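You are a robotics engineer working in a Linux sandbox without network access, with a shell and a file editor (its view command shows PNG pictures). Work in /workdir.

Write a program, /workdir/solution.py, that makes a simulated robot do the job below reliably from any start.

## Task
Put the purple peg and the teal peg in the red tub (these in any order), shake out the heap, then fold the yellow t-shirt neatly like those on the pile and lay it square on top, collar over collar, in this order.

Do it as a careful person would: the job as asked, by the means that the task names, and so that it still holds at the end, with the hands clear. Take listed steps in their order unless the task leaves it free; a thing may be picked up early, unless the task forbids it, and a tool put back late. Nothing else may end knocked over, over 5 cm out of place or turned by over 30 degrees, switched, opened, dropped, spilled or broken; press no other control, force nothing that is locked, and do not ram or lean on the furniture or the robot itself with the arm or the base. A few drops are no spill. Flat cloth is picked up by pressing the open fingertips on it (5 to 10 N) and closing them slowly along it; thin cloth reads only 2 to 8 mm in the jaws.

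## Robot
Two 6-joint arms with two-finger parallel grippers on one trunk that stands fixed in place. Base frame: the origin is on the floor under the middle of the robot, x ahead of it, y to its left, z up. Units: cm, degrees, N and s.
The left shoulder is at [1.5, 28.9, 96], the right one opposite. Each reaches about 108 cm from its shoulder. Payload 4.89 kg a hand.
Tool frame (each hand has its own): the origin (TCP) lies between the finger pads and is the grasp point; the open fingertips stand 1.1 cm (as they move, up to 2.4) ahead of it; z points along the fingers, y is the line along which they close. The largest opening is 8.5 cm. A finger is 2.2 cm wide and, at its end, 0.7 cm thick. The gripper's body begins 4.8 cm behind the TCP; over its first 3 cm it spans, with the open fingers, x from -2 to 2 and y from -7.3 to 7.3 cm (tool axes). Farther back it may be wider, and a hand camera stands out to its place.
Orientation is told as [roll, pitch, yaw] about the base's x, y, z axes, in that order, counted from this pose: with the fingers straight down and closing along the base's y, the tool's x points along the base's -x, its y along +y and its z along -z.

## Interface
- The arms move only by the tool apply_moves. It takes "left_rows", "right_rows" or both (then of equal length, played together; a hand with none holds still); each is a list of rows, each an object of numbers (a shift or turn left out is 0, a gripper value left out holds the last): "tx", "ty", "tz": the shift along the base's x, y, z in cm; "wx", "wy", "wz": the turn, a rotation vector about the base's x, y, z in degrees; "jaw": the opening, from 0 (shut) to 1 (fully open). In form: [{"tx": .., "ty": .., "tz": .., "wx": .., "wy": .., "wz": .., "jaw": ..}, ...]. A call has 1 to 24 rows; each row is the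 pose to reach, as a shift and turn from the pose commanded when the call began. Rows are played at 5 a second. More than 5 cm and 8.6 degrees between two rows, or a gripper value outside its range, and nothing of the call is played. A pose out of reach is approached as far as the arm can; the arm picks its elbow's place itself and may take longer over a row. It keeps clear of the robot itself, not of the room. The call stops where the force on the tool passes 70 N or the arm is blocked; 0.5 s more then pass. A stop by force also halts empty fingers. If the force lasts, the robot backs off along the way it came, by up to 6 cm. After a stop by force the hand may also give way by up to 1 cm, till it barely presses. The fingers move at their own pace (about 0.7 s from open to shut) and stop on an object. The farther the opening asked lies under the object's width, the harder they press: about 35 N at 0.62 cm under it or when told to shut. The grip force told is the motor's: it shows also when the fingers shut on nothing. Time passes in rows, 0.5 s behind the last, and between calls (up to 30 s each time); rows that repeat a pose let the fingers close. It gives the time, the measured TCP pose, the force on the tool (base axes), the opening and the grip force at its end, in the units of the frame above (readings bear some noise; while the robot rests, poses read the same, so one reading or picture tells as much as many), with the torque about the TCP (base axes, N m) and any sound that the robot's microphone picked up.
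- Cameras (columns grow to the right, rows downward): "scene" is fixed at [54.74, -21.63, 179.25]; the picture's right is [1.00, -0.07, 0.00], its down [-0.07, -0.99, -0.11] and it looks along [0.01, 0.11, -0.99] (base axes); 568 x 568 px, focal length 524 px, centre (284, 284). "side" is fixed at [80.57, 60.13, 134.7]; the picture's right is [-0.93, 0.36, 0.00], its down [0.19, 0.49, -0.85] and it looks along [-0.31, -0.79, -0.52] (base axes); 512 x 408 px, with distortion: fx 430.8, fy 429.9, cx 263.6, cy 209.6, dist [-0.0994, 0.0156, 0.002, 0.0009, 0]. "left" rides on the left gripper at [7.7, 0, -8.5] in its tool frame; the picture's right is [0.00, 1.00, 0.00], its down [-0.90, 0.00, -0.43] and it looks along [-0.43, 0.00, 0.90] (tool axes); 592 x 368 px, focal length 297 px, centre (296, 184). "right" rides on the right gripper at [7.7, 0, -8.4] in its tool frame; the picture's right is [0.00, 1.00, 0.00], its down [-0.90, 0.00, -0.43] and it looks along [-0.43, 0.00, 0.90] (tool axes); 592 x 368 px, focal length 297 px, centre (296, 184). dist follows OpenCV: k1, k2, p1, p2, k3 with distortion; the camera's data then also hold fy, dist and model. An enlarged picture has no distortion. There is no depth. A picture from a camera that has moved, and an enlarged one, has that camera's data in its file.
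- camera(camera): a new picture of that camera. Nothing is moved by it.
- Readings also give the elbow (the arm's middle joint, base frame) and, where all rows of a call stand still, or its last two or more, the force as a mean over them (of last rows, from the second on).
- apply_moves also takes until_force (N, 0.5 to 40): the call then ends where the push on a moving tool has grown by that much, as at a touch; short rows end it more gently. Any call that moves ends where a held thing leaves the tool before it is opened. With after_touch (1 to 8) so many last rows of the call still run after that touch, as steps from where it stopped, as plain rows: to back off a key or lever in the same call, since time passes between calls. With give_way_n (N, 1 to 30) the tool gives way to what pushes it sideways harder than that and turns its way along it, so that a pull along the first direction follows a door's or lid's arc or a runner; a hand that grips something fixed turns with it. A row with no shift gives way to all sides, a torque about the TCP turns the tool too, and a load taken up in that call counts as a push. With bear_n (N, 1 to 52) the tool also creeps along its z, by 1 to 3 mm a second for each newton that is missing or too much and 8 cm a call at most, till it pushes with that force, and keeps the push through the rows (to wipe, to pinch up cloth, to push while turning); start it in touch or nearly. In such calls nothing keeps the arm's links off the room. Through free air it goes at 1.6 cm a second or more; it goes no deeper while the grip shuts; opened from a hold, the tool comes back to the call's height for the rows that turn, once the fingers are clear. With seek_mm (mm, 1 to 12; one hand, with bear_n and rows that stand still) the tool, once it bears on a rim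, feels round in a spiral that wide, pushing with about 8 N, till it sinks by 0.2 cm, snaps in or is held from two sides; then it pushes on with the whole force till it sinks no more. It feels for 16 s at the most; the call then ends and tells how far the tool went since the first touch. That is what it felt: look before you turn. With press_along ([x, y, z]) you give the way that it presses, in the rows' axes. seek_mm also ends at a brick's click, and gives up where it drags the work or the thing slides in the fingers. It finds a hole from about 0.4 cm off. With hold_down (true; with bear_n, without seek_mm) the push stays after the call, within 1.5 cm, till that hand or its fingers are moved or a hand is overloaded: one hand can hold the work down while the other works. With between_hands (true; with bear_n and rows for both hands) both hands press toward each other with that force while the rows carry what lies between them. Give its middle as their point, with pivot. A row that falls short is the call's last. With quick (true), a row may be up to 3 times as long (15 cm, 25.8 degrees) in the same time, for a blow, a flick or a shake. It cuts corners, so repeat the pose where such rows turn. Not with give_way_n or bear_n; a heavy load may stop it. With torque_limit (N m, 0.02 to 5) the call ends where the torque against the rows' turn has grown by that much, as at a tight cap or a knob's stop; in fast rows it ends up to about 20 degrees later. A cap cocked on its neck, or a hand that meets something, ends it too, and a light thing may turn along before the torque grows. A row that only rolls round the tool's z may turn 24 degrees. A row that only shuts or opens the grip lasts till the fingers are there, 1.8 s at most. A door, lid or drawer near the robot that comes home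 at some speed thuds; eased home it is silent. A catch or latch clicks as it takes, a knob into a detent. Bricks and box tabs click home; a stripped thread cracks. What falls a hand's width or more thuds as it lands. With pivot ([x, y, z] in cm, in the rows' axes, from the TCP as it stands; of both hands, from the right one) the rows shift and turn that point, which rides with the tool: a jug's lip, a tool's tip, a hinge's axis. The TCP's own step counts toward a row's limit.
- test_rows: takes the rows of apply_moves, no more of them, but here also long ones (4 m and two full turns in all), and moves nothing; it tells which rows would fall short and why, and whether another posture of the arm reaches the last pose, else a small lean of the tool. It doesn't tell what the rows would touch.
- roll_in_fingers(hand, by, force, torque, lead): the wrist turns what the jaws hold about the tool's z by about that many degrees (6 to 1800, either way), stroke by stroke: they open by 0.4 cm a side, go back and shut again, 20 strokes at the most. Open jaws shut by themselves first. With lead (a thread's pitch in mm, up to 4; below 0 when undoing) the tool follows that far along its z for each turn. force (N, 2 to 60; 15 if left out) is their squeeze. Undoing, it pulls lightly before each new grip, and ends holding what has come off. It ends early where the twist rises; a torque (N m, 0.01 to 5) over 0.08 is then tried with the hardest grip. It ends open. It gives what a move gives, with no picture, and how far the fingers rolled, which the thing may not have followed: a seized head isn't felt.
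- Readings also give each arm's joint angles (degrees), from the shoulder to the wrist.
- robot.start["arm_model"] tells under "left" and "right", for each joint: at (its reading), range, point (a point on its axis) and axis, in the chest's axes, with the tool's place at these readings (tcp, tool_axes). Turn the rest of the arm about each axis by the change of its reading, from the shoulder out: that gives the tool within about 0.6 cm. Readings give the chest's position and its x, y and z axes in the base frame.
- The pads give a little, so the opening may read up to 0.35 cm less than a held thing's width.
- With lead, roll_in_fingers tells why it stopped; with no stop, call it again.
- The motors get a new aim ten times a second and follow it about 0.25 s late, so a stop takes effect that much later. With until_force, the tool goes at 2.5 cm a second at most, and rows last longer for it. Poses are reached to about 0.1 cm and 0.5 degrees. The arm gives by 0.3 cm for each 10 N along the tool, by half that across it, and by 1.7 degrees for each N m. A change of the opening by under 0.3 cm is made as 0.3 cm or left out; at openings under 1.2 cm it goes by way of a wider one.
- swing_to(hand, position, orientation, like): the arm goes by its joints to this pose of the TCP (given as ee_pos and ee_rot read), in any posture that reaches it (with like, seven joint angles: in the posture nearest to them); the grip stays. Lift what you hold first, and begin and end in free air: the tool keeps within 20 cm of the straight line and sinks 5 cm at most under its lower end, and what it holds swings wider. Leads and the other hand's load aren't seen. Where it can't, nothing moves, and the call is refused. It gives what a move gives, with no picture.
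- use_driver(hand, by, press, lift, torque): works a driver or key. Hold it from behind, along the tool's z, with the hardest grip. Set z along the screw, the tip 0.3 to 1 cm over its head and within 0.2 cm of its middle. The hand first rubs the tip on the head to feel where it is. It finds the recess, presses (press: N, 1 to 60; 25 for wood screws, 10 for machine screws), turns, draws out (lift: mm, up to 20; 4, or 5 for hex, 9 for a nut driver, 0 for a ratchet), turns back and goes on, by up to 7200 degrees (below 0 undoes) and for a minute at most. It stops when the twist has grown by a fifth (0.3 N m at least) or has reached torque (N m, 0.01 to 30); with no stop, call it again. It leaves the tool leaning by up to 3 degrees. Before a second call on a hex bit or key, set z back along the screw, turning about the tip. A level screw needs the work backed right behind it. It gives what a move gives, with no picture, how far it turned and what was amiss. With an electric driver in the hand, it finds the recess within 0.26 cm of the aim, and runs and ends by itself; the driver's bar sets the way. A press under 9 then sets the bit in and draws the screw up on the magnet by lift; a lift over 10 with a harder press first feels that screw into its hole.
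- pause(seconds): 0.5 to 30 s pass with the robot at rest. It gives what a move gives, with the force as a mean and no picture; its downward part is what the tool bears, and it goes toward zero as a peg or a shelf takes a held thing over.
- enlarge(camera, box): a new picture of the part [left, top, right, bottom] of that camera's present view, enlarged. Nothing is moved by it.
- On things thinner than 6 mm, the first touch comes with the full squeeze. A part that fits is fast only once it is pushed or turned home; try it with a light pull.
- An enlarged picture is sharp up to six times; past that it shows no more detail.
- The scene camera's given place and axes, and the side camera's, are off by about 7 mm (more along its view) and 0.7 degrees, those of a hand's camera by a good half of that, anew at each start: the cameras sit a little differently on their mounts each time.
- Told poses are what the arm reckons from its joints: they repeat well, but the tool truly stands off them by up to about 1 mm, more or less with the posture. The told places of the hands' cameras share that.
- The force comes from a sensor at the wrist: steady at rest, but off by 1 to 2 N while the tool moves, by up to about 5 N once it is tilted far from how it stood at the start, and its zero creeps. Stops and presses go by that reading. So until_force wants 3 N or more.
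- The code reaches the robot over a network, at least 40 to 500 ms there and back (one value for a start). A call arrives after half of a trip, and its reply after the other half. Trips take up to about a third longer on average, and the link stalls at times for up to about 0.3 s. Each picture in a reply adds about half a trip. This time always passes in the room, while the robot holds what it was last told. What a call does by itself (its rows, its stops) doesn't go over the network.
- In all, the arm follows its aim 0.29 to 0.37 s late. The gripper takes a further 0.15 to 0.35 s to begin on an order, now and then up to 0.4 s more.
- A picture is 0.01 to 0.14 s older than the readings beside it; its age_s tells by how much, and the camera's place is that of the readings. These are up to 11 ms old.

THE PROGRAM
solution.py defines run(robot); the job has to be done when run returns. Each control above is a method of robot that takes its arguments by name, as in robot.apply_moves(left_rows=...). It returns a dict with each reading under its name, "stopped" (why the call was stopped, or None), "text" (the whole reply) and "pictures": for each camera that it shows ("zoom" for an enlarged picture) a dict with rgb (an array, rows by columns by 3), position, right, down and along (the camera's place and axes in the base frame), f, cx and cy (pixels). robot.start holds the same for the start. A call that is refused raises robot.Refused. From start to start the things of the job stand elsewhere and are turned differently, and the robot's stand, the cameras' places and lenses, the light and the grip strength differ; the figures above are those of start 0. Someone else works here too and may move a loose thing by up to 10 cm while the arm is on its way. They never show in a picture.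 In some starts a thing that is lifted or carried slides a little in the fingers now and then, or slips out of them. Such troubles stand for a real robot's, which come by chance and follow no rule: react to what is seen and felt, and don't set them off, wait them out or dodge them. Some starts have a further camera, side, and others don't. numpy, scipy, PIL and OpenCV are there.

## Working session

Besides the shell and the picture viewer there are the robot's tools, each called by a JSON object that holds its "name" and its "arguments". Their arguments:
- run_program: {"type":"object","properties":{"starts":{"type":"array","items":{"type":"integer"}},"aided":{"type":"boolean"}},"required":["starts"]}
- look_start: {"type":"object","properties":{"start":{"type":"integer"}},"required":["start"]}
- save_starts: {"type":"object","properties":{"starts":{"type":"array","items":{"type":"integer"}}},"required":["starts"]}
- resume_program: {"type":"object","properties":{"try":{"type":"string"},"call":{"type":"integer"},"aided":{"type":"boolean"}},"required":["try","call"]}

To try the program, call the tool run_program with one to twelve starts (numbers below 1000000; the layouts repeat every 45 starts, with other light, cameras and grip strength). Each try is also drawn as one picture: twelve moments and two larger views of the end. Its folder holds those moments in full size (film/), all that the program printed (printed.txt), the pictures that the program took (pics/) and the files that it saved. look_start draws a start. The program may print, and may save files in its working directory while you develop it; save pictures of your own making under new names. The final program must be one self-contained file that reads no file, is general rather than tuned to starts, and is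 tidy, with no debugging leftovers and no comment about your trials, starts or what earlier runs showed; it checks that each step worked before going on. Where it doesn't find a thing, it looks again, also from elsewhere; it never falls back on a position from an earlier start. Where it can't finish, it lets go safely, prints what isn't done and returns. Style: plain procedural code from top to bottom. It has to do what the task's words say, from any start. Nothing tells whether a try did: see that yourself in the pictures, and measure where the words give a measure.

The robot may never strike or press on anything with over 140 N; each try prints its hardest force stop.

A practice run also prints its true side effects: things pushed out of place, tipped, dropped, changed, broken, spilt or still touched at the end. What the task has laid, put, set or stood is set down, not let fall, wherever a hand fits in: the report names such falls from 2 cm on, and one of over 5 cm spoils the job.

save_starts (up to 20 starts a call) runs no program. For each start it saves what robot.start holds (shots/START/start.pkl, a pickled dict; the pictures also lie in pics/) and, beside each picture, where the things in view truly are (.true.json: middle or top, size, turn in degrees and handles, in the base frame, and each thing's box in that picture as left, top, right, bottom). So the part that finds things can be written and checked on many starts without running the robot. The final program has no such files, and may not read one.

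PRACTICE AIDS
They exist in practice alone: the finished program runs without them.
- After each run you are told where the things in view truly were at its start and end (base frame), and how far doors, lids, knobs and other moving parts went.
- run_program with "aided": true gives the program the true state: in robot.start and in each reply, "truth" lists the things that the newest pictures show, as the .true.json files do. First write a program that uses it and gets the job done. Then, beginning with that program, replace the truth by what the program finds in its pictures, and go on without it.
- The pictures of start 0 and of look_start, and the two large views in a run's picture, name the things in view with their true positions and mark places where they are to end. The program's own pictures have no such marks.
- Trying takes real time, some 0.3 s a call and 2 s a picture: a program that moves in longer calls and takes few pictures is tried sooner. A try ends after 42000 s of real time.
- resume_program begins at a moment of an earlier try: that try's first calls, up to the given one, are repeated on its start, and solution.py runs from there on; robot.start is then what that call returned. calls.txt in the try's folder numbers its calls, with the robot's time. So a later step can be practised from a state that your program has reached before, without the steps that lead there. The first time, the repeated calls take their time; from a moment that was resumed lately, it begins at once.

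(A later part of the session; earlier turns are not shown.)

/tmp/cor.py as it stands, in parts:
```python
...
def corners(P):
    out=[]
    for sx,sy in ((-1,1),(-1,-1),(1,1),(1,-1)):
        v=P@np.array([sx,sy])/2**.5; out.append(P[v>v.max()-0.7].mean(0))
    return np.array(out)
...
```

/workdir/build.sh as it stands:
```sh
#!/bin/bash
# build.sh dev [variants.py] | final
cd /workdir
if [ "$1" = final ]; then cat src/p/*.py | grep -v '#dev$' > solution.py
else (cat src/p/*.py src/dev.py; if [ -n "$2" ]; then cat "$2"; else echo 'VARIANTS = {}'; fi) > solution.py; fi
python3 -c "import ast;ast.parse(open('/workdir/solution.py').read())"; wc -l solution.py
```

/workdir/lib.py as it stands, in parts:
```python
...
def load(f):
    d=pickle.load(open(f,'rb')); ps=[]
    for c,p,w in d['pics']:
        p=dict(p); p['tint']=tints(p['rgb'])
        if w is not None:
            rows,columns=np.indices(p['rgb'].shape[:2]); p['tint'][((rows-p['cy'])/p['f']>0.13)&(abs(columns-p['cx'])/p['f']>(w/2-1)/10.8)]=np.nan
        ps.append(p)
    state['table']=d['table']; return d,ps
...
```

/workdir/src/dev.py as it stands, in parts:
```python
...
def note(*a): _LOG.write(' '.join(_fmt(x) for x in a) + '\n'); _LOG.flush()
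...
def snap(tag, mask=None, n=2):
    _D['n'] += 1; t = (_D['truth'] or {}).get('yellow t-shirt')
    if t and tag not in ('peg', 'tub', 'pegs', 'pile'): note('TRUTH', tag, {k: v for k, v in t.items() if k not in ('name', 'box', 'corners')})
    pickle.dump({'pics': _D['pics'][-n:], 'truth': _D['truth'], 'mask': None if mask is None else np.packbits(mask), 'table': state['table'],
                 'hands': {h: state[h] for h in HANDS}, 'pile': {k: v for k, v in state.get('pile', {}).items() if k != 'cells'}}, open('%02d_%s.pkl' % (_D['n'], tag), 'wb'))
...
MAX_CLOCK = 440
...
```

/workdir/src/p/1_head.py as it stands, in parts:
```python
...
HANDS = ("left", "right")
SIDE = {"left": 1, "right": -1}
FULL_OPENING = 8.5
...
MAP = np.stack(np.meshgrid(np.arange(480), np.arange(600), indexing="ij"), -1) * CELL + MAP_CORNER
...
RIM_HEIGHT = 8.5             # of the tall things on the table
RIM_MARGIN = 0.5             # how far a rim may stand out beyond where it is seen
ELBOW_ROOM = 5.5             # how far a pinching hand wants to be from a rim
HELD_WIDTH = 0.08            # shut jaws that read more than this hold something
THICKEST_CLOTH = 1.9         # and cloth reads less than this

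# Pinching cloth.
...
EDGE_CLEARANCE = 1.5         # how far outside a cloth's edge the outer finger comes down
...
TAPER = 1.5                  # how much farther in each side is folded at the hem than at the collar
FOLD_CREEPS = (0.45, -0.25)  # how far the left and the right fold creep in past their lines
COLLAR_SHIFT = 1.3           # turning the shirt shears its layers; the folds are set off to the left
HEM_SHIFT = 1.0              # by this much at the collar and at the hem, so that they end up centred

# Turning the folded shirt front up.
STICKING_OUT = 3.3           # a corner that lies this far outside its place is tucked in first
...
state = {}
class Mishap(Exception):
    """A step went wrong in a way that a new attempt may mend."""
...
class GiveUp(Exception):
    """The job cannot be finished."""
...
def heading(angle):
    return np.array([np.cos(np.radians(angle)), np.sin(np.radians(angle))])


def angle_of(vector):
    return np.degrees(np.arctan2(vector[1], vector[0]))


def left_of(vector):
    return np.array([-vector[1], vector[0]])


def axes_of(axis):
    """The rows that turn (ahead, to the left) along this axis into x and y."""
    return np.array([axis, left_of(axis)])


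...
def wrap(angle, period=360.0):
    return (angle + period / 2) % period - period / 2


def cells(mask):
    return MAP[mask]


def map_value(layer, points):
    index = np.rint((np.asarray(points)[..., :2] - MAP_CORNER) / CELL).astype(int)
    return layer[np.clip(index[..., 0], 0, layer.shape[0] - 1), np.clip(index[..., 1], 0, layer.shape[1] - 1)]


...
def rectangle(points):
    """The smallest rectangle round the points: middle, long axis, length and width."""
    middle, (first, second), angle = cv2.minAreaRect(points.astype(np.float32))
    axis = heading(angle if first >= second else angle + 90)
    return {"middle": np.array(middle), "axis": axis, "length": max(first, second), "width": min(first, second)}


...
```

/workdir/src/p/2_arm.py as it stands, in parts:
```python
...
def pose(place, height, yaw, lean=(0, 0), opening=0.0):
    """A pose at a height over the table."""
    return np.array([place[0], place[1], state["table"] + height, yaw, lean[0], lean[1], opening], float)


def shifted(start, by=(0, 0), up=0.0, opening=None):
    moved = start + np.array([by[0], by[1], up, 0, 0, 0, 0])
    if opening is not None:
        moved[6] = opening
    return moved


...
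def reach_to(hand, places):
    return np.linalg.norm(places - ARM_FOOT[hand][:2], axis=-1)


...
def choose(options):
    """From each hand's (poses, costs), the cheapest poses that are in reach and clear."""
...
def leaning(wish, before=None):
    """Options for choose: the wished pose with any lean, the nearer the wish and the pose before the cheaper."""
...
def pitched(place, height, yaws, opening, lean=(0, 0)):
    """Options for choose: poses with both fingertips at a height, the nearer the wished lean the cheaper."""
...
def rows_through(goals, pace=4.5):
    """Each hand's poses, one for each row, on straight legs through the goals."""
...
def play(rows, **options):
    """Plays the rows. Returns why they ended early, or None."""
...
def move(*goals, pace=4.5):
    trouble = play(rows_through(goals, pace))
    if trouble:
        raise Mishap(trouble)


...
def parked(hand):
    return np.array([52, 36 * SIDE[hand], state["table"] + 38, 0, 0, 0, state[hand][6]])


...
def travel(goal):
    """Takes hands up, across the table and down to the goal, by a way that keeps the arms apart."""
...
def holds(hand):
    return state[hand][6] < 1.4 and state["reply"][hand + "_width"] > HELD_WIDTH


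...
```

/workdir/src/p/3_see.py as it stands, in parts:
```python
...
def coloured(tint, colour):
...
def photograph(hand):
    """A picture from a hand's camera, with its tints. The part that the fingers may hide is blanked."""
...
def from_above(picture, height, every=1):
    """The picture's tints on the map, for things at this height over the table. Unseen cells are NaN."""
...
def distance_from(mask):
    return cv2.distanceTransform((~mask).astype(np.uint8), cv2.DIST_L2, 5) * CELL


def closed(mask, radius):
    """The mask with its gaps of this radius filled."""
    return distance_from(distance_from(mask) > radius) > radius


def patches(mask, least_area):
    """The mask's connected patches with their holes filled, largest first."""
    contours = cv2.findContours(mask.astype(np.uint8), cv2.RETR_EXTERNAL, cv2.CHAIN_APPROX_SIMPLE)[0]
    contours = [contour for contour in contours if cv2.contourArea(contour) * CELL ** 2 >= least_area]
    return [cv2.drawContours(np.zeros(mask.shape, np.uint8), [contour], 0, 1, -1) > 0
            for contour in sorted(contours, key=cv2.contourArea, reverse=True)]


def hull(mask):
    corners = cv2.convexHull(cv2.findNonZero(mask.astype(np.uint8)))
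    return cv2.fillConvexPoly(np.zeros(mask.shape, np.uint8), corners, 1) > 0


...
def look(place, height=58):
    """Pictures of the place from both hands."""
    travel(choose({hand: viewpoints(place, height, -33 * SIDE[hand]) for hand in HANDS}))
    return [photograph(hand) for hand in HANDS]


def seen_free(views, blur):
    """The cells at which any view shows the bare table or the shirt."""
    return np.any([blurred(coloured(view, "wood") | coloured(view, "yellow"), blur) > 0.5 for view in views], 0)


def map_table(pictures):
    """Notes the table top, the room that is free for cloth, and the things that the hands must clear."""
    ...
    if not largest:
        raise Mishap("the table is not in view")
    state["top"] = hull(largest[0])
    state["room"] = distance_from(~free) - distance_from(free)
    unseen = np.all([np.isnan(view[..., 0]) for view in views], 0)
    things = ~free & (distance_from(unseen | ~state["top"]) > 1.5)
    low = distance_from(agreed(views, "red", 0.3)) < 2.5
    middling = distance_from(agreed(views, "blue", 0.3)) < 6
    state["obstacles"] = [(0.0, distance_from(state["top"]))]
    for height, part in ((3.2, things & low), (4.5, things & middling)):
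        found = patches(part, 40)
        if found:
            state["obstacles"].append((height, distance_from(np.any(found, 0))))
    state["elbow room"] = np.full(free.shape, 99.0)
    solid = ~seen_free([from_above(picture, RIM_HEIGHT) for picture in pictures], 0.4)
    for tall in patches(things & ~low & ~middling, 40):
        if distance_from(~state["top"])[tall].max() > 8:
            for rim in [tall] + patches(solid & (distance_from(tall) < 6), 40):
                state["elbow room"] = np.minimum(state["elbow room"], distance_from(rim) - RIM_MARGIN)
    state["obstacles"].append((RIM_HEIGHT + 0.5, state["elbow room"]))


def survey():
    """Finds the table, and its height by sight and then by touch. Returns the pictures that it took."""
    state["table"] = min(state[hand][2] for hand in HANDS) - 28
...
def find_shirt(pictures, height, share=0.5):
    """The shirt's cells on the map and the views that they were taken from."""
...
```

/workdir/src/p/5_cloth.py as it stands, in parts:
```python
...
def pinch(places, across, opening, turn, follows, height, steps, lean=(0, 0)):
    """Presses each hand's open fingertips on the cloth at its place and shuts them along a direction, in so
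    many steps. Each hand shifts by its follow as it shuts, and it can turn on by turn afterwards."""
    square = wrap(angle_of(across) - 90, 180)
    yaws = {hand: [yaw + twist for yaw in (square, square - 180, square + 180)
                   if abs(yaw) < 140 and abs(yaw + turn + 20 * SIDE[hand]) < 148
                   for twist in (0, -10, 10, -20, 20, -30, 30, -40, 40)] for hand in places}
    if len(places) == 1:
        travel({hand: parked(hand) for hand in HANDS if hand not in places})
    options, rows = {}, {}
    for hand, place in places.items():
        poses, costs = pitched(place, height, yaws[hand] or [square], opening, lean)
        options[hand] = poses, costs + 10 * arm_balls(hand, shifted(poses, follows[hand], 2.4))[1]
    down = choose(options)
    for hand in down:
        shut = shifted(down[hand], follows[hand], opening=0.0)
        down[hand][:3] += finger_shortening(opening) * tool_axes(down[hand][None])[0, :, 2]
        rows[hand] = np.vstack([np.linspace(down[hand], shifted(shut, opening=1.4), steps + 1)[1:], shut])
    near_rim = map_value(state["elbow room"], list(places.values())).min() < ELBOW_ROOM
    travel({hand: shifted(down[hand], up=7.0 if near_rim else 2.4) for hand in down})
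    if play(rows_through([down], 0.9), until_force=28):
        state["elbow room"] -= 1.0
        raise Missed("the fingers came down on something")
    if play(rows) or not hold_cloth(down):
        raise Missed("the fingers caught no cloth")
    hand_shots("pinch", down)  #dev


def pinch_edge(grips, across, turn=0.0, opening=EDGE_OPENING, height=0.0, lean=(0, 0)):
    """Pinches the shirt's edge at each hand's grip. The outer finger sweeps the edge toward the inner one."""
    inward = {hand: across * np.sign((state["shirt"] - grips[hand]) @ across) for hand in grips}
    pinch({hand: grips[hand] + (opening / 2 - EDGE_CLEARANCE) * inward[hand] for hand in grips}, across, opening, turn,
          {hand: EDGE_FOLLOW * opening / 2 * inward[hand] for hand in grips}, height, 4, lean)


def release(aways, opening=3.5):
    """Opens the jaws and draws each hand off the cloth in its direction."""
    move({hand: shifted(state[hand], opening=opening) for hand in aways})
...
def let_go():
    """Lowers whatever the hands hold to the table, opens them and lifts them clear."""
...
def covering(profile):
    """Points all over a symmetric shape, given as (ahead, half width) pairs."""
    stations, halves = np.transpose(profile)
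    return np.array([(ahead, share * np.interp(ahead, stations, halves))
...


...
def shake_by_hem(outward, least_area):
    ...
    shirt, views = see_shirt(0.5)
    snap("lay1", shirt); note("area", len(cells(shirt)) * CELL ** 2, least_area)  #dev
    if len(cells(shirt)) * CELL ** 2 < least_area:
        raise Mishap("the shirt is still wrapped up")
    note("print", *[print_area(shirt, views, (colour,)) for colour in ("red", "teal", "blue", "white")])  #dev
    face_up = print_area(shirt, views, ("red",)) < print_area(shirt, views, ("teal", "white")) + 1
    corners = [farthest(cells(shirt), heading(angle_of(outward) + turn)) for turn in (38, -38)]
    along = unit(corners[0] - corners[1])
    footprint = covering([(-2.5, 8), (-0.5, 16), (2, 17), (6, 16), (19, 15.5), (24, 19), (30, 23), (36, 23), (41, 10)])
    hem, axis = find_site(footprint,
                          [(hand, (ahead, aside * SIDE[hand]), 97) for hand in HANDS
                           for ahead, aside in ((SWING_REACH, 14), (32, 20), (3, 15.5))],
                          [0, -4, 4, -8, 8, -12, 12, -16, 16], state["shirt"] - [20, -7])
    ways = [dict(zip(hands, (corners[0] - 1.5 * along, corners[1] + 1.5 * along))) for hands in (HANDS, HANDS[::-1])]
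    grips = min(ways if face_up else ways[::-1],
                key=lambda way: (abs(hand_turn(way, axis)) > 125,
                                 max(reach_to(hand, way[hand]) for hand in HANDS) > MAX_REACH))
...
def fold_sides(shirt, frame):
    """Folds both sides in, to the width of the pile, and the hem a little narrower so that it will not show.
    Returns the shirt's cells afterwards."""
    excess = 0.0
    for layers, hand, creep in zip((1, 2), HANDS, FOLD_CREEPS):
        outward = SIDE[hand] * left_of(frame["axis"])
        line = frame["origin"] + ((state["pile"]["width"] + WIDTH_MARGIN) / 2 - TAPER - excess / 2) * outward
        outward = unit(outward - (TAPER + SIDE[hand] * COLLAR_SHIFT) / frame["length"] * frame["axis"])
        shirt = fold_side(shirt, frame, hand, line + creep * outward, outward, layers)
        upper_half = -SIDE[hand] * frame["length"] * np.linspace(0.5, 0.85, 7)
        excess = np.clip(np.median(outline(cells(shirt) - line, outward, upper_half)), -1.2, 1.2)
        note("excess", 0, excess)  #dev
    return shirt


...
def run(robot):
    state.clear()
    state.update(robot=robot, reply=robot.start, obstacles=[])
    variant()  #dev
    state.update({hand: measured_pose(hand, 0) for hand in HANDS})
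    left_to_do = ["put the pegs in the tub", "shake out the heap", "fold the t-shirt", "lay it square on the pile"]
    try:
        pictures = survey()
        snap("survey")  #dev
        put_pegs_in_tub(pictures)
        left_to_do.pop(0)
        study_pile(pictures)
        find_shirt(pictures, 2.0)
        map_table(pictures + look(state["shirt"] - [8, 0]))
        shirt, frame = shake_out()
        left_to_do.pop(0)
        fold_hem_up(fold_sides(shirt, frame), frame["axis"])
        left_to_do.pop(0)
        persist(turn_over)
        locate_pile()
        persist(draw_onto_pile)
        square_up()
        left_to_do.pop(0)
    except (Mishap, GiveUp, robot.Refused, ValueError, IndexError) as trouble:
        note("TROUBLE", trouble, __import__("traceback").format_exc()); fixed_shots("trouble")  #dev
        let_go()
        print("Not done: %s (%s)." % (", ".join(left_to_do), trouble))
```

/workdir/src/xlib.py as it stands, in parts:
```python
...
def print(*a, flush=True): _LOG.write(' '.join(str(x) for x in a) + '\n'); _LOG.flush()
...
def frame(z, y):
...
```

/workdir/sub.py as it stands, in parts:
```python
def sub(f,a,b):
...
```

```bash
cd /workdir && grep -h -B2 -A5 "^MISHAP" runs/02[0-2]_*/log.txt runs/019_*/log.txt | grep -A6 "home_in\|put_peg" | cut -c1-330 | sed 's/| \[ 52.*w8.5[0-9] |/|/' | head -70
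```

```text
  . put_peg_in_tub<put_pegs_in_tub n1  clk 40 real 157 | [ 87.6 -20.4  74.3 -68.1   0.2  -0. ] F[-0.2  0.   0.5] w1.65  
  . put_peg_in_tub<put_pegs_in_tub n2  clk 41.2 real 164 | [ 87.6 -20.4  82.2 -68.1   0.    0. ] F[ 0.2 -0.2  0.1] w1.25 stopped in row 2 (right hand): the held thing left the tool; the commanded pose is now the measured one [stopped in row 2 (right hand): the held thi
MISHAP stopped in row 2 (right hand): the held thing left the tool; the commanded pose is now the measured one
  . let_go<put_pegs_in_tub n7 {until_force:5} clk 44.5 real 175 | [ 87.5 -20.4  76.  -68.1  -0.1  -0. ] F[ 0.  -0.3  0.3] w1.25  
  . let_go<put_pegs_in_tub n1  clk 46.1 real 180 | [ 87.5 -20.4  76.  -68.1  -0.1  -0. ] F[-0.1 -0.2  0.5] w4.03  
  . let_go<put_pegs_in_tub n3  clk 47.5 real 185 | [ 87.6 -20.4  89.1 -68.1   0.    0. ] F[ 0.  -0.1  0.1] w4.03  
  . travel<look n13  clk 50.9 real 196 | [ 55.8   7.1 116.4 -33.    7.8  -4.8] F[ 0.  -0.4  0.7] w8.53 | [ 55.8  -9.2 116.5  33.2   7.9   4.8] F[ 0.2 -0.3  0.2] w8.53  
pegs [True False]
--
  . put_peg_in_tub<put_pegs_in_tub n2  clk 20.9 real 93 | [ 74.7 -18.1  82.3 -43.7   0.1   0. ] F[ 0.2 -0.3 -0.3] w1.60  
  . travel<home_in n11  clk 22.9 real 102 | [ 63.7  -4.4  90.7 -52.    0.4  -0.2] F[ 0.  -0.2 -0.2] w1.28 stopped in row 7 (right hand): the held thing left the tool; the commanded pose is now the measured one [heard: thud stopped in row 7 (right hand): the held thing 
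MISHAP stopped in row 7 (right hand): the held thing left the tool; the commanded pose is now the measured one
  . let_go<put_pegs_in_tub n15 {until_force:5} clk 29.5 real 120 | [ 63.7  -4.4  75.9 -52.    0.3  -0. ] F[ 0.1 -0.2  0.5] w1.28  
  . let_go<put_pegs_in_tub n1  clk 30.8 real 126 | [ 63.7  -4.4  75.9 -52.    0.3  -0. ] F[ 0.  -0.3  0.5] w4.00  
  . let_go<put_pegs_in_tub n3  clk 32.1 real 130 | [ 63.7  -4.4  89.  -52.    0.3  -0. ] F[-0.1  0.2 -0.5] w4.00  
  . travel<look n11  clk 35.1 real 139 | [ 52.5 -11.9 116.4  32.8   7.5   5.1] F[0.7 0.2 0.2] w8.52  
pegs [False False]
--
  . pinch<pinch_edge n5  clk 266.7 real 5625 | [91.1 -1.1 74.5  1.3 12.   0.2] F[0.4 0.  4.7] w0.40 | [65.6 -1.8 74.6  1.5 12.3 -0.2] F[-0.4 -1.9  9.9] w0.68  
  . hang_and_shake<shake_by_hem n18  clk 268.2 real 5673 | [ 90.9  -1.   85.4   2.3  10.3 -10. ] F[ 0.1  0.4 -0.9] w0.40 | [65.6 -2.2 85.5  2.7  4.6  0. ] F[-0.4 -0.9 -0.6] w0.00 stopped in row 4 (right hand): the held thing left the tool; the commanded pose is now the measured one [stopped in row 4 (right hand): the held thing 
MISHAP stopped in row 4 (right hand): the held thing left the tool; the commanded pose is now the measured one
--
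  . put_peg_in_tub<put_pegs_in_tub n1  clk 22.1 real 80 | [ 75.2 -18.   74.3  15.7  -0.1  -0. ] F[0.6 0.3 0. ] w1.31  
  . put_peg_in_tub<put_pegs_in_tub n2  clk 23.4 real 84 | [ 75.1 -18.   82.2  15.7   0.    0. ] F[ 0.5  0.3 -0.7] w1.31  
MISHAP the peg is not in the fingers
  . let_go<put_pegs_in_tub n7 {until_force:5} clk 27 real 95 | [ 75.1 -18.   76.   15.7  -0.1  -0. ] F[-0.3  0.3 -0.2] w1.31  
  . let_go<put_pegs_in_tub n1  clk 28.7 real 101 | [ 75.1 -18.   76.   15.7  -0.1  -0. ] F[ 0.2  0.4 -0.2] w4.01  
  . let_go<put_pegs_in_tub n3  clk 30.3 real 108 | [ 75.2 -18.   89.   15.7   0.    0. ] F[ 0.2  0.4 -0.5] w4.01  
  . travel<look n8  clk 33 real 116 | [ 54.4   5.  116.4 -32.9   7.6  -4.5] F[-0.4 -0.3 -0.1] w8.51 | [ 54.4 -11.2 116.4  32.9   7.8   4.9] F[ 0.1 -0.2  0.1] w8.51  
pegs [False False]
--
  . put_peg_in_tub<put_pegs_in_tub n2  clk 70 real 253 | [ 89.4 -25.6  82.2 -20.7  -0.1  -0.2] F[-0.3 -0.1 -1. ] w1.63  
  . travel<home_in n15  clk 73.5 real 272 | [ 58.3   7.4  92.3 -33.7   0.4  -0.1] F[-0.5  0.1 -0.3] w1.23 stopped in row 13 (right hand): the held thing left the tool; the commanded pose is now the measured one [heard: thud stopped in row 13 (right hand): the held t
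MISHAP stopped in row 13 (right hand): the held thing left the tool; the commanded pose is now the measured one
  . let_go<put_pegs_in_tub n2  clk 74.9 real 278 | [ 51.9  36.  112.   -0.1   0.    0.1] F[ 0.  -0.4 -0.2] w8.51 | [ 58.3   7.4  92.3 -33.7   0.3  -0.1] F[ 0.1  0.  -0.2] w1.23  
  . let_go<put_pegs_in_tub n8  clk 77.6 real 289 | [ 51.9  36.  112.   -0.1   0.1   0.1] F[ 0.1 -0.3  0.1] w8.51 | [ 69.7  -2.2  84.  -33.7   0.3  -0.1] F[ 0.5 -0.1 -0.1] w1.23  
  . let_go<put_pegs_in_tub n8 {until_force:5} clk 81.8 real 301 | [ 69.7  -2.2  76.  -33.7   0.3  -0.1] F[-0.2  0.2 -0.2] w1.23  
  . let_go<put_pegs_in_tub n1  clk 83.4 real 306 | [ 69.7  -2.2  76.1 -33.7   0.3  -0.1] F[-0.2  0.1 -0.3] w4.05  
  . let_go<put_pegs_in_tub n3  clk 85 real 311 | [ 69.7  -2.2  89.1 -33.7   0.3  -0.1] F[ 0.  -0.3 -1. ] w4.05  
--
  . put_peg_in_tub<put_pegs_in_tub n1  clk 20.1 real 67 | [ 77.9 -20.1  74.3 -45.3  -0.3   0.1] F[0.5 0.1 0.7] w1.36  
  . put_peg_in_tub<put_pegs_in_tub n2  clk 21.2 real 71 | [ 77.9 -20.1  82.2 -45.3  -0.3   0.1] F[-0.1  0.8  0.3] w1.36  
MISHAP the peg is not in the fingers
  . let_go<put_pegs_in_tub n7 {until_force:5} clk 24.5 real 80 | [ 77.9 -20.1  76.  -45.3  -0.3   0.1] F[-0.5  0.3 -0.1] w1.36  
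  . let_go<put_pegs_in_tub n1  clk 25.9 real 83 | [ 77.9 -20.1  76.  -45.3  -0.3   0.1] F[-0.2  0.3  0. ] w4.04  
  . let_go<put_pegs_in_tub n3  clk 27.3 real 87 | [ 77.9 -20.1  88.9 -45.3  -0.3   0.1] F[-0.1  0.4  0.7] w4.04  
  . travel<look n10  clk 30.1 real 94 | [ 54.3   4.4 116.4 -33.2   7.3  -4.9] F[ 0.  -0.3 -0.2] w8.52 | [ 54.3 -11.9 116.4  32.7   7.9   4.8] F[1.1 0.3 1. ] w8.48  
pegs [False False]
--
  . hang_and_shake<shake_by_ends n12  clk 107.4 real 840 | [ 58.    3.  105.   -4.2   0.    0.3] F[0.2 0.6 0.2] w0.67 | [ 90.    3.  105.   -4.   40.   19.9] F[-0.2  0.6  0.6] w0.67  
  . draw_taut<hang_and_shake n12 {until_force:3} clk 110.7 real 998 | [ 52.9   3.  105.   -4.2  -0.1   0.3] F[ 0.1  0.4 -0.2] w0.67 | [ 95.2   2.9 105.1  -4.   40.2  20. ] F[0.2 0.3 1.3] w0.00 stopped in row 12 (right hand): the force on the tool changed by as much as was asked; the commanded pose now lies on the row's line, as 
MISHAP the cloth slipped out of the fingers
--
  . put_peg_in_tub<put_pegs_in_tub n1  clk 49.9 real 170 | [ 88.9 -27.4  74.3  11.    0.2  -0.2] F[-0.8  0.6  0.6] w1.32  
  . put_peg_in_tub<put_pegs_in_tub n2  clk 51.3 real 175 | [ 88.9 -27.3  82.2  11.    0.2  -0.2] F[-0.4  0.6  0.3] w1.32  
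MISHAP the peg is not in the fingers
  . let_go<put_pegs_in_tub n7 {until_force:5} clk 54.9 real 186 | [ 89.  -27.4  76.   11.    0.3  -0.1] F[-0.6  0.2 -0.1] w1.32  
  . let_go<put_pegs_in_tub n1  clk 56.7 real 189 | [ 89.  -27.4  76.   11.    0.2  -0.2] F[-0.6  0.  -0.2] w4.00  
  . let_go<put_pegs_in_tub n3  clk 58.4 real 194 | [ 88.9 -27.4  89.   11.    0.3  -0.1] F[-1.5  0.3  0.1] w4.00  
  . travel<look n11  clk 61.7 real 201 | [ 53.9  -2.3 116.4 -32.8   7.5  -5.1] F[ 0.3 -0.2 -0.1] w8.53 | [ 53.9 -18.7 116.4  32.9   7.9   4.7] F[ 0.2 -0.1 -1.2] w8.53  
pegs [True False]
--
  . brief<put_peg_in_tub n1  clk 22.1 real 86 | [ 64.3 -25.3  74.3 -32.2   0.2   0.3] F[-0.2 -0.5  0.7] w1.27  
  . brief<put_peg_in_tub n2  clk 23.6 real 92 | [ 64.4 -25.3  82.3 -32.2   0.3   0.4] F[-0.1  0.   0.2] w1.27  
MISHAP the peg is not in the fingers
  . brief<let_go n7 {until_force:5} clk 27.1 real 103 | [ 64.3 -25.2  76.  -32.2   0.2   0.3] F[0.2 0.1 0.5] w1.27  
  . brief<let_go n1  clk 28.9 real 109 | [ 64.3 -25.2  76.  -32.2   0.2   0.3] F[ 0.  -0.1  0.4] w3.97  
  . brief<let_go n3  clk 30.5 real 116 | [ 64.4 -25.3  89.  -32.2   0.4   0.4] F[-0.4 -0.3  0.1] w3.97  
  . brief<travel n10  clk 33.7 real 129 | [ 44.   -8.2 116.4 -33.1   7.6  -4.8] F[-0.4  0.3  0. ] w8.53 | [ 44.  -24.4 116.4  33.    7.5   5. ] F[ 0.2 -0.4 -0.7] w8.48  
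pegs [False False]
```

```bash
cd /workdir && cat > src/p/4_pegs.py <<'EOF'
# ---------------------------------------------------------------- the pegs

def find_thing(pictures, colour, height, lengths, widths):
    """The rectangle of a thing of this colour and size on the table, or None. One that lies clear of the
    shirt is preferred, since the shirt's print may look like it."""
    things = []
    for picture in pictures:
        view = from_above(picture, height)
        shirt = sum(hull(patch) for patch in patches(coloured(view, "yellow"), 60))
        mask = coloured(view, colour) & (distance_from(state["top"]) < lengths[0] / 2)
        for patch in patches(closed(mask, 0.5), 3):
            thing = rectangle(cells(patch))
            whole = np.isfinite(view[distance_from(patch) < 0.8]).all()
            if whole and lengths[0] < thing["length"] < lengths[1] and widths[0] < thing["width"] < widths[1]:
                things.append({**thing, "height": height, "on shirt": (patch * shirt).any()})
    return min(things, key=lambda thing: thing["on shirt"], default=None)


def find_peg(pictures, colour, height=PEG_HEIGHT):
    return find_thing(pictures, colour, height, (6, 11.5), (0.8, 4.5))


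def find_tub(pictures):
    return find_thing(pictures, "red", 2.6, (12, 19), (6.5, 13))


def search(finder, pictures, name):
    """What the finder makes of the pictures; failing that, of new ones from all over the table."""
    thing = finder(pictures)
    top = cells(state["top"])
    near = top[np.linalg.norm(top, axis=1) < 105].mean(0)
    for offset in ((0, 0), (-15, 0), (0, -22), (0, 22), (12, -10)):
        if thing is not None:
            break
        thing = finder(look(near + offset, 52))
    if thing is None:
        raise GiveUp("the %s was not found" % name)
    return thing


def in_tub(peg, tub):
    offset = peg["middle"] - tub["middle"]
    return (abs(offset @ tub["axis"]) < tub["length"] / 2 - 2.5
            and abs(offset @ left_of(tub["axis"])) < tub["width"] / 2 - 0.8)


def nearer_hand(place):
    return min(HANDS, key=lambda hand: reach_to(hand, place))


def picture_from(hand, wish):
    """A picture from about this pose of a hand, with the other hand out of the way."""
    other = HANDS[1 - HANDS.index(hand)]
    travel({other: parked(other), **choose({hand: leaning(wish)})})
    return photograph(hand)


def home_in(hand, thing, finder, height, opening, beyond=0.0):
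    """Hovers over a thing, or so far beyond it that the fingers do not hide it, and looks again until it
    is found where it was expected."""
    for _ in range(4):
        yaw = wrap(angle_of(thing["axis"]), 180)
        seen = finder([picture_from(hand, pose(thing["middle"] + beyond * heading(yaw), height, yaw, opening=opening))])
        if seen is None:
            seen = finder([picture_from(hand, pose(thing["middle"] - [3, 0], 38, 0, opening=opening))])
            if seen is None:
                break
        elif np.linalg.norm(seen["middle"] - thing["middle"]) < 2.5:
            return seen
        thing = seen
    raise Mishap("a thing is no longer where it was seen")


def peg_on_shirt(hand, colour, place):
    """A peg that has fallen onto the heap near this place, at the height at which two views of it agree."""
    pictures = [picture_from(hand, pose(place + [0, aside], 26, 0, opening=FULL_OPENING)) for aside in (-7, 7)]
    pegs = {}
    for height in np.arange(PEG_HEIGHT, 10, 0.4):
        first, second = [find_peg([picture], colour, height) for picture in pictures]
        if first and second:
            pegs[np.linalg.norm(first["middle"] - second["middle"])] = first
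    note("on shirt", [(gap, peg["height"]) for gap, peg in pegs.items()]); snap("onshirt")  #dev
    if min(pegs, default=9) > 1.5:
        raise Mishap("the peg is not on the shirt")
    return pegs[min(pegs)]


def pick_up_peg(hand, colour, peg):
    """Lifts a peg. Returns the pose in which the fingers shut on it."""
    opening = 5.5
    if peg["on shirt"]:
        peg, opening = peg_on_shirt(hand, colour, peg["middle"]), 4.0
    height = peg["height"]
    peg = home_in(hand, peg, lambda pictures: find_peg(pictures, colour, height), height + 8, 5.5)
    note(colour, peg); snap("peg")  #dev
    yaw = state[hand][3] + wrap(angle_of(peg["axis"]) - state[hand][3], 180)
    grasp = choose({hand: pitched(peg["middle"], height - 0.7, [yaw], opening)})[hand]
    move({hand: shifted(grasp, up=2.5)})
    if play(rows_through([{hand: grasp}], 1.0), until_force=8) and not peg["on shirt"]:
        raise Mishap("the fingers came down on something")
    grasp = shifted(state[hand], opening=PEG_GRIP)
    move({hand: grasp})
    move({hand: shifted(grasp, up=8)})
    if not holds(hand) or state["reply"][hand + "_width"] > 2.4:
        raise Mishap("the peg is not in the fingers")
    return grasp


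def lay_in_tub(hand, tub, corner):
    """Sets the held peg down in the tub, toward one (1) or the other (-1) of two opposite corners."""
    tub = home_in(hand, tub, find_tub, 19, PEG_GRIP, 2.5)
    note("tub", tub); snap("tub")  #dev
    axis = tub["axis"] * np.sign(tub["axis"] @ heading(state[hand][3]))
    spot = tub["middle"] + corner * (1.5 * left_of(axis) + 1.8 * axis)
    over = pose(spot, 4.5, state[hand][3] + wrap(angle_of(axis) - state[hand][3]), opening=PEG_GRIP)
    move({hand: over})
    play(rows_through([{hand: shifted(over, up=-3.8)}], 1.0), until_force=5)
    if state[hand][2] - state["table"] > 3.0:
        raise Mishap("the peg does not go into the tub")
    move({hand: shifted(state[hand], opening=2.6)})
    move({hand: shifted(over, up=14.5, opening=2.6)})


def put_peg_in_tub(colour, peg, tub, corner):
    """Takes a peg to the tub, and back to where it lay if it cannot be set down there."""
    hand = nearer_hand(peg["middle"])
    grasp = pick_up_peg(hand, colour, peg)
    try:
        force_peg(hand)  #dev
        lay_in_tub(hand, tub, corner)
    except Mishap:
        if holds(hand):
            travel({hand: shifted(grasp, up=0.4)})
        raise


def put_pegs_in_tub(pictures):
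    tub = search(find_tub, pictures, "red tub")
    pegs = {colour: search(lambda new: find_peg(new, colour), pictures, colour + " peg") for colour in ("purple", "teal")}
    for _ in range(8):
        outside = [colour for colour in pegs if not in_tub(pegs[colour], tub)]
        if not outside:
            return
        for colour in outside:
            try:
                put_peg_in_tub(colour, pegs[colour], tub, 1 if colour == "purple" else -1)
            except Mishap:
                note("MISHAP", sys.exc_info()[1])  #dev
                let_go()
                break
        pictures = look(np.mean([tub["middle"]] * 2 + [peg["middle"] for peg in pegs.values()], 0), 52)
        tub = search(find_tub, pictures, "red tub")
        pegs = {colour: search(lambda new: find_peg(new, colour), pictures, colour + " peg") for colour in pegs}
        note("pegs", [in_tub(peg, tub) for peg in pegs.values()], pegs); snap("pegs")  #dev
    raise GiveUp("a peg would not go into the tub")


EOF
PYTHONPATH=/workdir python3 - <<'EOF'
from sub import sub
sub('1_head.py','''HELD_WIDTH = 0.08            # shut jaws that read more than this hold something
THICKEST_CLOTH = 1.9         # and cloth reads less than this
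''','''FINGER_ROOM = 4.0            # and how far from the tub an edge must lie for a finger to come down beside it
HELD_WIDTH = 0.08            # jaws that read this much more than was asked hold something
THICKEST_CLOTH = 1.9         # and cloth reads less than this

# The pegs.
PEG_HEIGHT = 1.0             # at which a peg on the table shows its outline
PEG_GRIP = 1.3               # the opening that is asked for to hold one
''')
sub('2_arm.py','''state["reply"][hand + "_width"] > HELD_WIDTH''','''state["reply"][hand + "_width"] > state[hand][6] + HELD_WIDTH''')
sub('3_see.py','''    state["obstacles"] = [(0.0, distance_from(state["top"]))]
    for height, part in ((3.2, things & low), (4.5, things & middling)):
        found = patches(part, 40)
        if found:
            state["obstacles"].append((height, distance_from(np.any(found, 0))))
    state["elbow room"] = np.full(free.shape, 99.0)
    solid = ~seen_free([from_above(picture, RIM_HEIGHT) for picture in pictures], 0.4)
    for tall in patches(things & ~low & ~middling, 40):
        if distance_from(~state["top"])[tall].max() > 8:
            for rim in [tall] + patches(solid & (distance_from(tall) < 6), 40):
                state["elbow room"] = np.minimum(state["elbow room"], distance_from(rim) - RIM_MARGIN)
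    state["obstacles"].append((RIM_HEIGHT + 0.5, state["elbow room"]))
''','''    solid = ~seen_free([from_above(picture, RIM_HEIGHT) for picture in pictures], 0.4)
    rims = []
    for tall in patches(things & ~low & ~middling, 40):
        if distance_from(~state["top"])[tall].max() > 8:
            rims += [tall] + patches(solid & (distance_from(tall) < 6), 40)
    state["finger room"] = distance_from_any(patches(things & low, 40))
    state["elbow room"] = distance_from_any(rims) - RIM_MARGIN
    state["obstacles"] = [(0.0, distance_from(state["top"])), (3.2, state["finger room"]),
                          (4.5, distance_from_any(patches(things & middling, 40))), (RIM_HEIGHT + 0.5, state["elbow room"])]
''')
sub('3_see.py','''def closed(mask, radius):''','''def distance_from_any(masks):
    return distance_from(np.any(masks, 0)) if masks else np.full(MAP.shape[:2], 99.0)


def closed(mask, radius):''')
sub('5_cloth.py','''        state["elbow room"] -= 1.0
''','''        state["elbow room"] -= 1.0
        state["finger room"] -= 1.0
''')
sub('5_cloth.py','''    """Pinches the shirt's edge at each hand's grip. The outer finger sweeps the edge toward the inner one."""
    inward = {hand: across * np.sign((state["shirt"] - grips[hand]) @ across) for hand in grips}
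    pinch({hand: grips[hand] + (opening / 2 - EDGE_CLEARANCE) * inward[hand] for hand in grips}, across, opening, turn,
''','''    """Pinches the shirt's edge at each hand's grip. The outer finger sweeps the edge toward the inner one.
    It comes down nearer the edge where the tub is in its way."""
    inward = {hand: across * np.sign((state["shirt"] - grips[hand]) @ across) for hand in grips}
    nearer = np.clip(FINGER_ROOM - map_value(state["finger room"], list(grips.values())).min(), 0, EDGE_CLEARANCE)
    note("finger nearer", nearer)  #dev
    opening, clearance = opening - nearer, EDGE_CLEARANCE - nearer
    pinch({hand: grips[hand] + (opening / 2 - clearance) * inward[hand] for hand in grips}, across, opening, turn,
''')
sub('5_cloth.py','''covering([(-2.5, 8), (-0.5, 16)''','''covering([(-4, 6), (-2.5, 8), (-0.5, 16)''')
sub('5_cloth.py','''    """Folds both sides in, to the width of the pile, and the hem a little narrower so that it will not show.
    Returns the shirt's cells afterwards."""
    excess = 0.0
''','''    """Folds both sides in, to the width of the pile, and the hem a little narrower so that it will not show.
    Where the sleeves lie to one side of the body, so do the collar and the folds. Returns the shirt's cells afterwards."""
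    ahead, aside = axes_of(frame["axis"]) @ (cells(shirt) - frame["origin"]).T
    sleeves = aside[ahead > frame["length"] / 2]
    shift, excess = COLLAR_SHIFT + COLLAR_FOLLOW * np.clip((sleeves.min() + sleeves.max()) / 2, -2, 2), 0.0
    note("collar shift", shift)  #dev
''')
sub('5_cloth.py','''(TAPER + SIDE[hand] * COLLAR_SHIFT)''','''(TAPER + SIDE[hand] * shift)''')
sub('1_head.py','''COLLAR_SHIFT = 1.3 ''','''COLLAR_SHIFT = 1.1 ''')
sub('1_head.py','''so that they end up centred
''','''so that they end up centred
COLLAR_FOLLOW = 0.55         # how far the collar lies to one side for each cm that the sleeves do
''')
sub('5_cloth.py','''        put_pegs_in_tub(pictures)
''','''        put_pegs_in_tub(pictures)
        if ONLY_PEGS: return  #dev
''')
EOF
cat >> src/dev.py <<'EOF'
ONLY_PEGS = 0
PEG_TESTS = []
def force_peg(hand):
    if not PEG_TESTS: return
    k = PEG_TESTS.pop(0)
    if k is None: return
    if k == 'back': travel({hand: pose((55, -5), 19, 0, opening=PEG_GRIP)}); raise Mishap('forced put back')
    c = np.array(_D['heap']); travel(choose({hand: leaning(pose(c + k[:2], 15, k[2], opening=PEG_GRIP))})); move({hand: shifted(state[hand], up=-3)})
    play(rows_through([{hand: shifted(state[hand], opening=4.0)}])); raise Mishap('forced peg on heap')
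_pp = put_pegs_in_tub
def put_pegs_in_tub(pictures):
    if PEG_TESTS: _D['heap'] = cells(find_shirt(pictures, 2.0)[0]).mean(0)
    return _pp(pictures)
EOF
cat > src/v24.py <<'EOF'
VARIANTS = {n: dict(ONLY_PEGS=1, MAX_CLOCK=130, PEG_TESTS=t) for n, t in {
    36: [None, (-9, -3, 0)], 665: [None, (0, 0, 20)], 667: [None, (-3, -4, -50)], 669: [(-5, -6, 30), None, None],
    668: ['back', None, None], 674: [None, (-7, 0, 70)]}.items()}
EOF
./build.sh dev src/v24.py && cat mockall.sh && cat > /tmp/fp.py <<'EOF'
exec(open('/workdir/lib.py').read())
import sys
n=0
for dname in sorted(glob.glob('/workdir/runs/02[12]_start*')):
    f=sorted(glob.glob(dname+'/*_survey.pkl'))
    if not f: continue
    d,ps=load(f[0]); map_table(ps); out=[]
    for g in f+sorted(glob.glob(dname+'/*_pegs.pkl'))+sorted(glob.glob(dname+'/*_heap.pkl'))[:1]:
        d,ps=load(g)
        for p in ps:
            for c in ('teal','purple'):
                t=find_peg([p],c); n+=1
                if t and t['on shirt']: out.append((g.split('/')[-1],c,t['middle'].round(0),round(t['length'],1),round(t['width'],1)))
    print(dname[-12:],out,state['finger room'].min(),state['elbow room'].min())
print(n)
EOF
(python3 /tmp/fp.py > /tmp/fp.txt 2>&1 &); python3 mock.py 36 665 668 | cut -c1-200; sleep 20; cat /tmp/fp.txt
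```

```text
1672 solution.py
cd /workdir; (python3 mock.py 0 1 2 3 4 5 6 7 8 9 > /tmp/a.txt 2>&1 & python3 mock.py 10 11 12 13 14 15 16 17 18 19 > /tmp/b.txt 2>&1; wait); cat /tmp/a.txt /tmp/b.txt | cut -c1-330
Traceback (most recent call last):
  File "/workdir/mock.py", line 113, in <module>
    g.update(eval(os.environ.get('V','{}'))); r=R(no%45,g); r.bad=[]; t0=time.process_time(); g['run'](r)
                                                ~^^^^^^^^^
  File "/workdir/mock.py", line 17, in __init__
    s.g=g; s.start=pickle.load(open(f'/workdir/shots/{no}/start.pkl','rb')); tr=layout(no); s.no=no
                               ~~~~^^^^^^^^^^^^^^^^^^^^^^^^^^^^^^^^^^^^^^^
FileNotFoundError: [Errno 2] No such file or directory: '/workdir/shots/36/start.pkl'
```

```bash
cd /workdir && cat > /tmp/vm.py <<'EOF'
VARIANTS = {45: dict(ONLY_PEGS=1, PEG_TESTS=['back', None]), 46: dict(ONLY_PEGS=1, PEG_TESTS=[None, (-3, -4, -50)])}
EOF
./build.sh dev /tmp/vm.py; python3 mock.py 45 46 2 | cut -c1-200; grep -v "^  \. " /tmp/mk/x_start46/log.txt | cut -c1-300; grep -v "^  \. " /tmp/mk/x_start45/log.txt | cut -c1-200;  cat /tmp/fp.txt
```

```text
1670 solution.py
Not done: put the pegs in the tub, shake out the heap, fold the t-shirt, lay it square on the pile (a peg would not go into the tub).
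start 45 sim 266 cpu 15.9 stage 0 {}
Not done: put the pegs in the tub, shake out the heap, fold the t-shirt, lay it square on the pile (the teal peg was not found).
start 46 sim 56 cpu 4.8 stage 0 {('lay_in_tub', 0): [0.0, 0.0, 1.6]}
Not done: put the pegs in the tub, shake out the heap, fold the t-shirt, lay it square on the pile (a peg would not go into the tub).
start 2 sim 283 cpu 17.2 stage 0 {}
variant {ONLY_PEGS:1 PEG_TESTS:[None [-3 -4 -50]]}
table by sight 74.64
table by touch 74 [60.  -9.8]
purple {middle:[ 66.6 -20.7] axis:<116.6> length:8.944 width:1.901 height:1 on shirt:False}
tub {middle:[46.7  1.6] axis:<137.0> length:15.29 width:9.211 height:2.6 on shirt:False}
teal {middle:[ 81.9 -30. ] axis:<104.9> length:8.97 width:1.884 height:1 on shirt:False}
MISHAP forced peg on heap
TROUBLE the teal peg was not found Traceback (most recent call last):
  File "solution.py", line 1562, in run
    put_pegs_in_tub(pictures)
    ~~~~~~~~~~~~~~~^^^^^^^^^^
  File "solution.py", line 1669, in put_pegs_in_tub
    return _pp(pictures)
  File "solution.py", line 882, in put_pegs_in_tub
    pegs = {colour: search(lambda new: find_peg(new, colour), pictures, colour + " peg") for colour in pegs}
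                    ~~~~~~^^^^^^^^^^^^^^^^^^^^^^^^^^^^^^^^^^^^^^^^^^^^^^^^^^^^^^^^^^^^^^
  File "solution.py", line 766, in search
    raise GiveUp("the %s was not found" % name)
GiveUp: the teal peg was not found

variant {ONLY_PEGS:1 PEG_TESTS:[back None]}
table by sight 74.98
table by touch 74 [ 63.8 -11. ]
purple {middle:[ 68.6 -25.4] axis:<7.1> length:8.899 width:1.892 height:1 on shirt:False}
MISHAP forced put back
pegs [False False] {purple:{middle:[ 68.6 -25.3] axis:<7.1> length:9.272 width:2.853 height:1 on shirt:False} teal:{middle:[ 85.8 -29.8] axis:<12.1> length:9.638 width:3.091 height:1 on shirt:False}}
purple {middle:[ 68.7 -25.4] axis:<7.1> length:8.993 width:1.892 height:1 on shirt:False}
MISHAP a thing is no longer where it was seen
pegs [False False] {purple:{middle:[ 68.7 -25.3] axis:<7.1> length:9.241 width:2.822 height:1 on shirt:False} teal:{middle:[ 85.8 -29.8] axis:<11.9> length:9.695 width:3.09 height:1 on shirt:False}}
purple {middle:[ 68.9 -25.3] axis:<7.1> length:8.993 width:1.892 height:1 on shirt:False}
MISHAP a thing is no longer where it was seen
pegs [False False] {purple:{middle:[ 68.8 -25.3] axis:<7.1> length:9.272 width:2.791 height:1 on shirt:False} teal:{middle:[ 85.8 -29.8] axis:<11.9> length:9.695 width:3.116 height:1 on shirt:False}}
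purple {middle:[ 69.  -25.3] axis:<7.1> length:8.993 width:1.892 height:1 on shirt:False}
MISHAP a thing is no longer where it was seen
pegs [False False] {purple:{middle:[ 68.9 -25.2] axis:<7.1> length:9.241 width:2.822 height:1 on shirt:False} teal:{middle:[ 85.8 -29.8] axis:<12.5> length:9.653 width:3.091 height:1 on shirt:False}}
purple {middle:[ 69.1 -25.3] axis:<7.1> length:8.962 width:1.892 height:1 on shirt:False}
MISHAP a thing is no longer where it was seen
pegs [False False] {purple:{middle:[ 69.1 -25.2] axis:<7.1> length:9.303 width:2.791 height:1 on shirt:False} teal:{middle:[ 85.8 -29.8] axis:<12.1> length:9.638 width:3.073 height:1 on shirt:False}}
purple {middle:[ 69.2 -25.3] axis:<7.1> length:9.024 width:1.892 height:1 on shirt:False}
MISHAP a thing is no longer where it was seen
pegs [False False] {purple:{middle:[ 69.2 -25.2] axis:<6.3> length:9.276 width:2.844 height:1 on shirt:False} teal:{middle:[ 85.8 -29.8] axis:<12.3> length:9.634 width:3.101 height:1 on shirt:False}}
purple {middle:[ 69.4 -25.3] axis:<7.1> length:8.962 width:1.892 height:1 on shirt:False}
MISHAP a thing is no longer where it was seen
pegs [False False] {purple:{middle:[ 69.4 -25.2] axis:<7.1> length:9.272 width:2.822 height:1 on shirt:False} teal:{middle:[ 85.8 -29.8] axis:<12.1> length:9.638 width:3.143 height:1 on shirt:False}}
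purple {middle:[ 69.5 -25.3] axis:<7.1> length:8.993 width:1.892 height:1 on shirt:False}
MISHAP a thing is no longer where it was seen
pegs [False False] {purple:{middle:[ 69.4 -25.2] axis:<7.1> length:9.272 width:2.822 height:1 on shirt:False} teal:{middle:[ 85.8 -29.8] axis:<11.9> length:9.695 width:3.077 height:1 on shirt:False}}
TROUBLE a peg would not go into the tub Traceback (most recent call last):
  File "solution.py", line 1562, in run
    put_pegs_in_tub(pictures)
    ~~~~~~~~~~~~~~~^^^^^^^^^^
  File "solution.py", line 1669, in put_pegs_in_tub
    return _pp(pictures)
  File "solution.py", line 884, in put_pegs_in_tub
    raise GiveUp("a peg would not go into the tub")
GiveUp: a peg would not go into the tub

021_start497 [] 0.0 -0.5
021_start498 [] 0.0 -0.5
021_start506 [] 0.0 -0.5
021_start514 [] 0.0 -0.5
021_start516 [] 0.0 -0.5
021_start520 [] 0.0 -0.5
021_start524 [] 0.0 -0.5
021_start525 [] 0.0 -0.5
021_start526 [] 0.0 -0.5
021_start527 [] 0.0 -0.5
021_start528 [] 0.0 -0.5
021_start529 [] 0.0 -0.5
022_start543 [] 0.0 -0.5
022_start545 [] 0.0 -0.5
022_start547 [] 0.0 -0.5
022_start551 [] 0.0 -0.5
022_start552 [] 0.0 -0.5
022_start553 [] 0.0 -0.5
022_start565 [] 0.0 -0.5
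022_start569 [] 0.0 -0.5
022_start570 [] 0.0 -0.5
022_start572 [] 0.0 -0.5
022_start573 [] 0.0 -0.5
022_start574 [] 0.0 -0.5
324
```

```bash
cd /workdir && grep -A8 -m1 "^purple" /tmp/mk/x_start2/log.txt | cut -c1-260; grep -A14 -m1 "^purple" /tmp/mk/x_start2/log.txt | tail -6 | cut -c1-260
```

```text
purple {middle:[ 66.7 -20.4] axis:<132.0> length:8.901 width:1.914 height:1 on shirt:False}
  . brief<pick_up_peg n2  clk 13.3 real 2 | [ 52.  36. 112.   0.   0.   0.] F[0 0 0] w8.50 | [ 66.7 -20.4  76.8 -48.    0.    0. ] F[0 0 0] w5.50  
  . brief<pick_up_peg n3 {until_force:8} clk 14.6 real 2 | [ 52.  36. 112.   0.   0.   0.] F[0 0 0] w8.50 | [ 66.7 -20.4  74.3 -48.    0.    0. ] F[0 0 0] w5.50  
  . brief<pick_up_peg n1  clk 15.5 real 2 | [ 52.  36. 112.   0.   0.   0.] F[0 0 0] w8.50 | [ 66.7 -20.4  74.3 -48.    0.    0. ] F[0 0 0] w1.64  
  . brief<pick_up_peg n2  clk 16.6 real 2 | [ 52.  36. 112.   0.   0.   0.] F[0 0 0] w8.50 | [ 66.7 -20.4  82.3 -48.    0.    0. ] F[0 0 0] w1.64  
  . brief<travel n10  clk 19.3 real 2 | [ 52.  36. 112.   0.   0.   0.] F[0 0 0] w8.50 | [ 52.8   9.6  93.  -13.1   0.    0. ] F[0 0 0] w1.64  
  . brief<travel n5  clk 21.3 real 2 | [ 52.  36. 112.   0.   0.   0.] F[0 0 0] w8.50 | [ 47.4  10.1 112.    0.   -0.    0. ] F[0 0 0] w1.64  
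  . brief<travel n5  clk 23.3 real 2 | [ 52.  36. 112.   0.   0.   0.] F[0 0 0] w8.50 | [ 52.9   9.5  93.  -13.    0.    0. ] F[0 0 0] w1.64  
  . brief<travel n5  clk 25.3 real 2 | [ 52.  36. 112.   0.   0.   0.] F[0 0 0] w8.50 | [ 47.4  10.1 112.    0.   -0.    0. ] F[0 0 0] w1.64  
  . brief<travel n5  clk 27.3 real 2 | [ 52.  36. 112.   0.   0.   0.] F[0 0 0] w8.50 | [ 52.8   9.5  93.  -13.    0.    0. ] F[0 0 0] w1.64  
  . brief<travel n5  clk 29.3 real 2 | [ 52.  36. 112.   0.   0.   0.] F[0 0 0] w8.50 | [ 47.4  10.1 112.    0.   -0.    0. ] F[0 0 0] w1.64  
  . brief<travel n5  clk 31.3 real 2 | [ 52.  36. 112.   0.   0.   0.] F[0 0 0] w8.50 | [ 52.8   9.6  93.  -13.    0.    0. ] F[0 0 0] w1.64  
  . brief<travel n5  clk 33.3 real 2 | [ 52.  36. 112.   0.   0.   0.] F[0 0 0] w8.50 | [ 47.4  10.1 112.    0.   -0.    0. ] F[0 0 0] w1.64  
  . brief<travel n14  clk 37.1 real 2 | [ 52.  36. 112.   0.   0.   0.] F[0 0 0] w8.50 | [ 66.7 -20.4  74.7 -48.    0.    0. ] F[0 0 0] w1.64  
MISHAP a thing is no longer where it was seen
```

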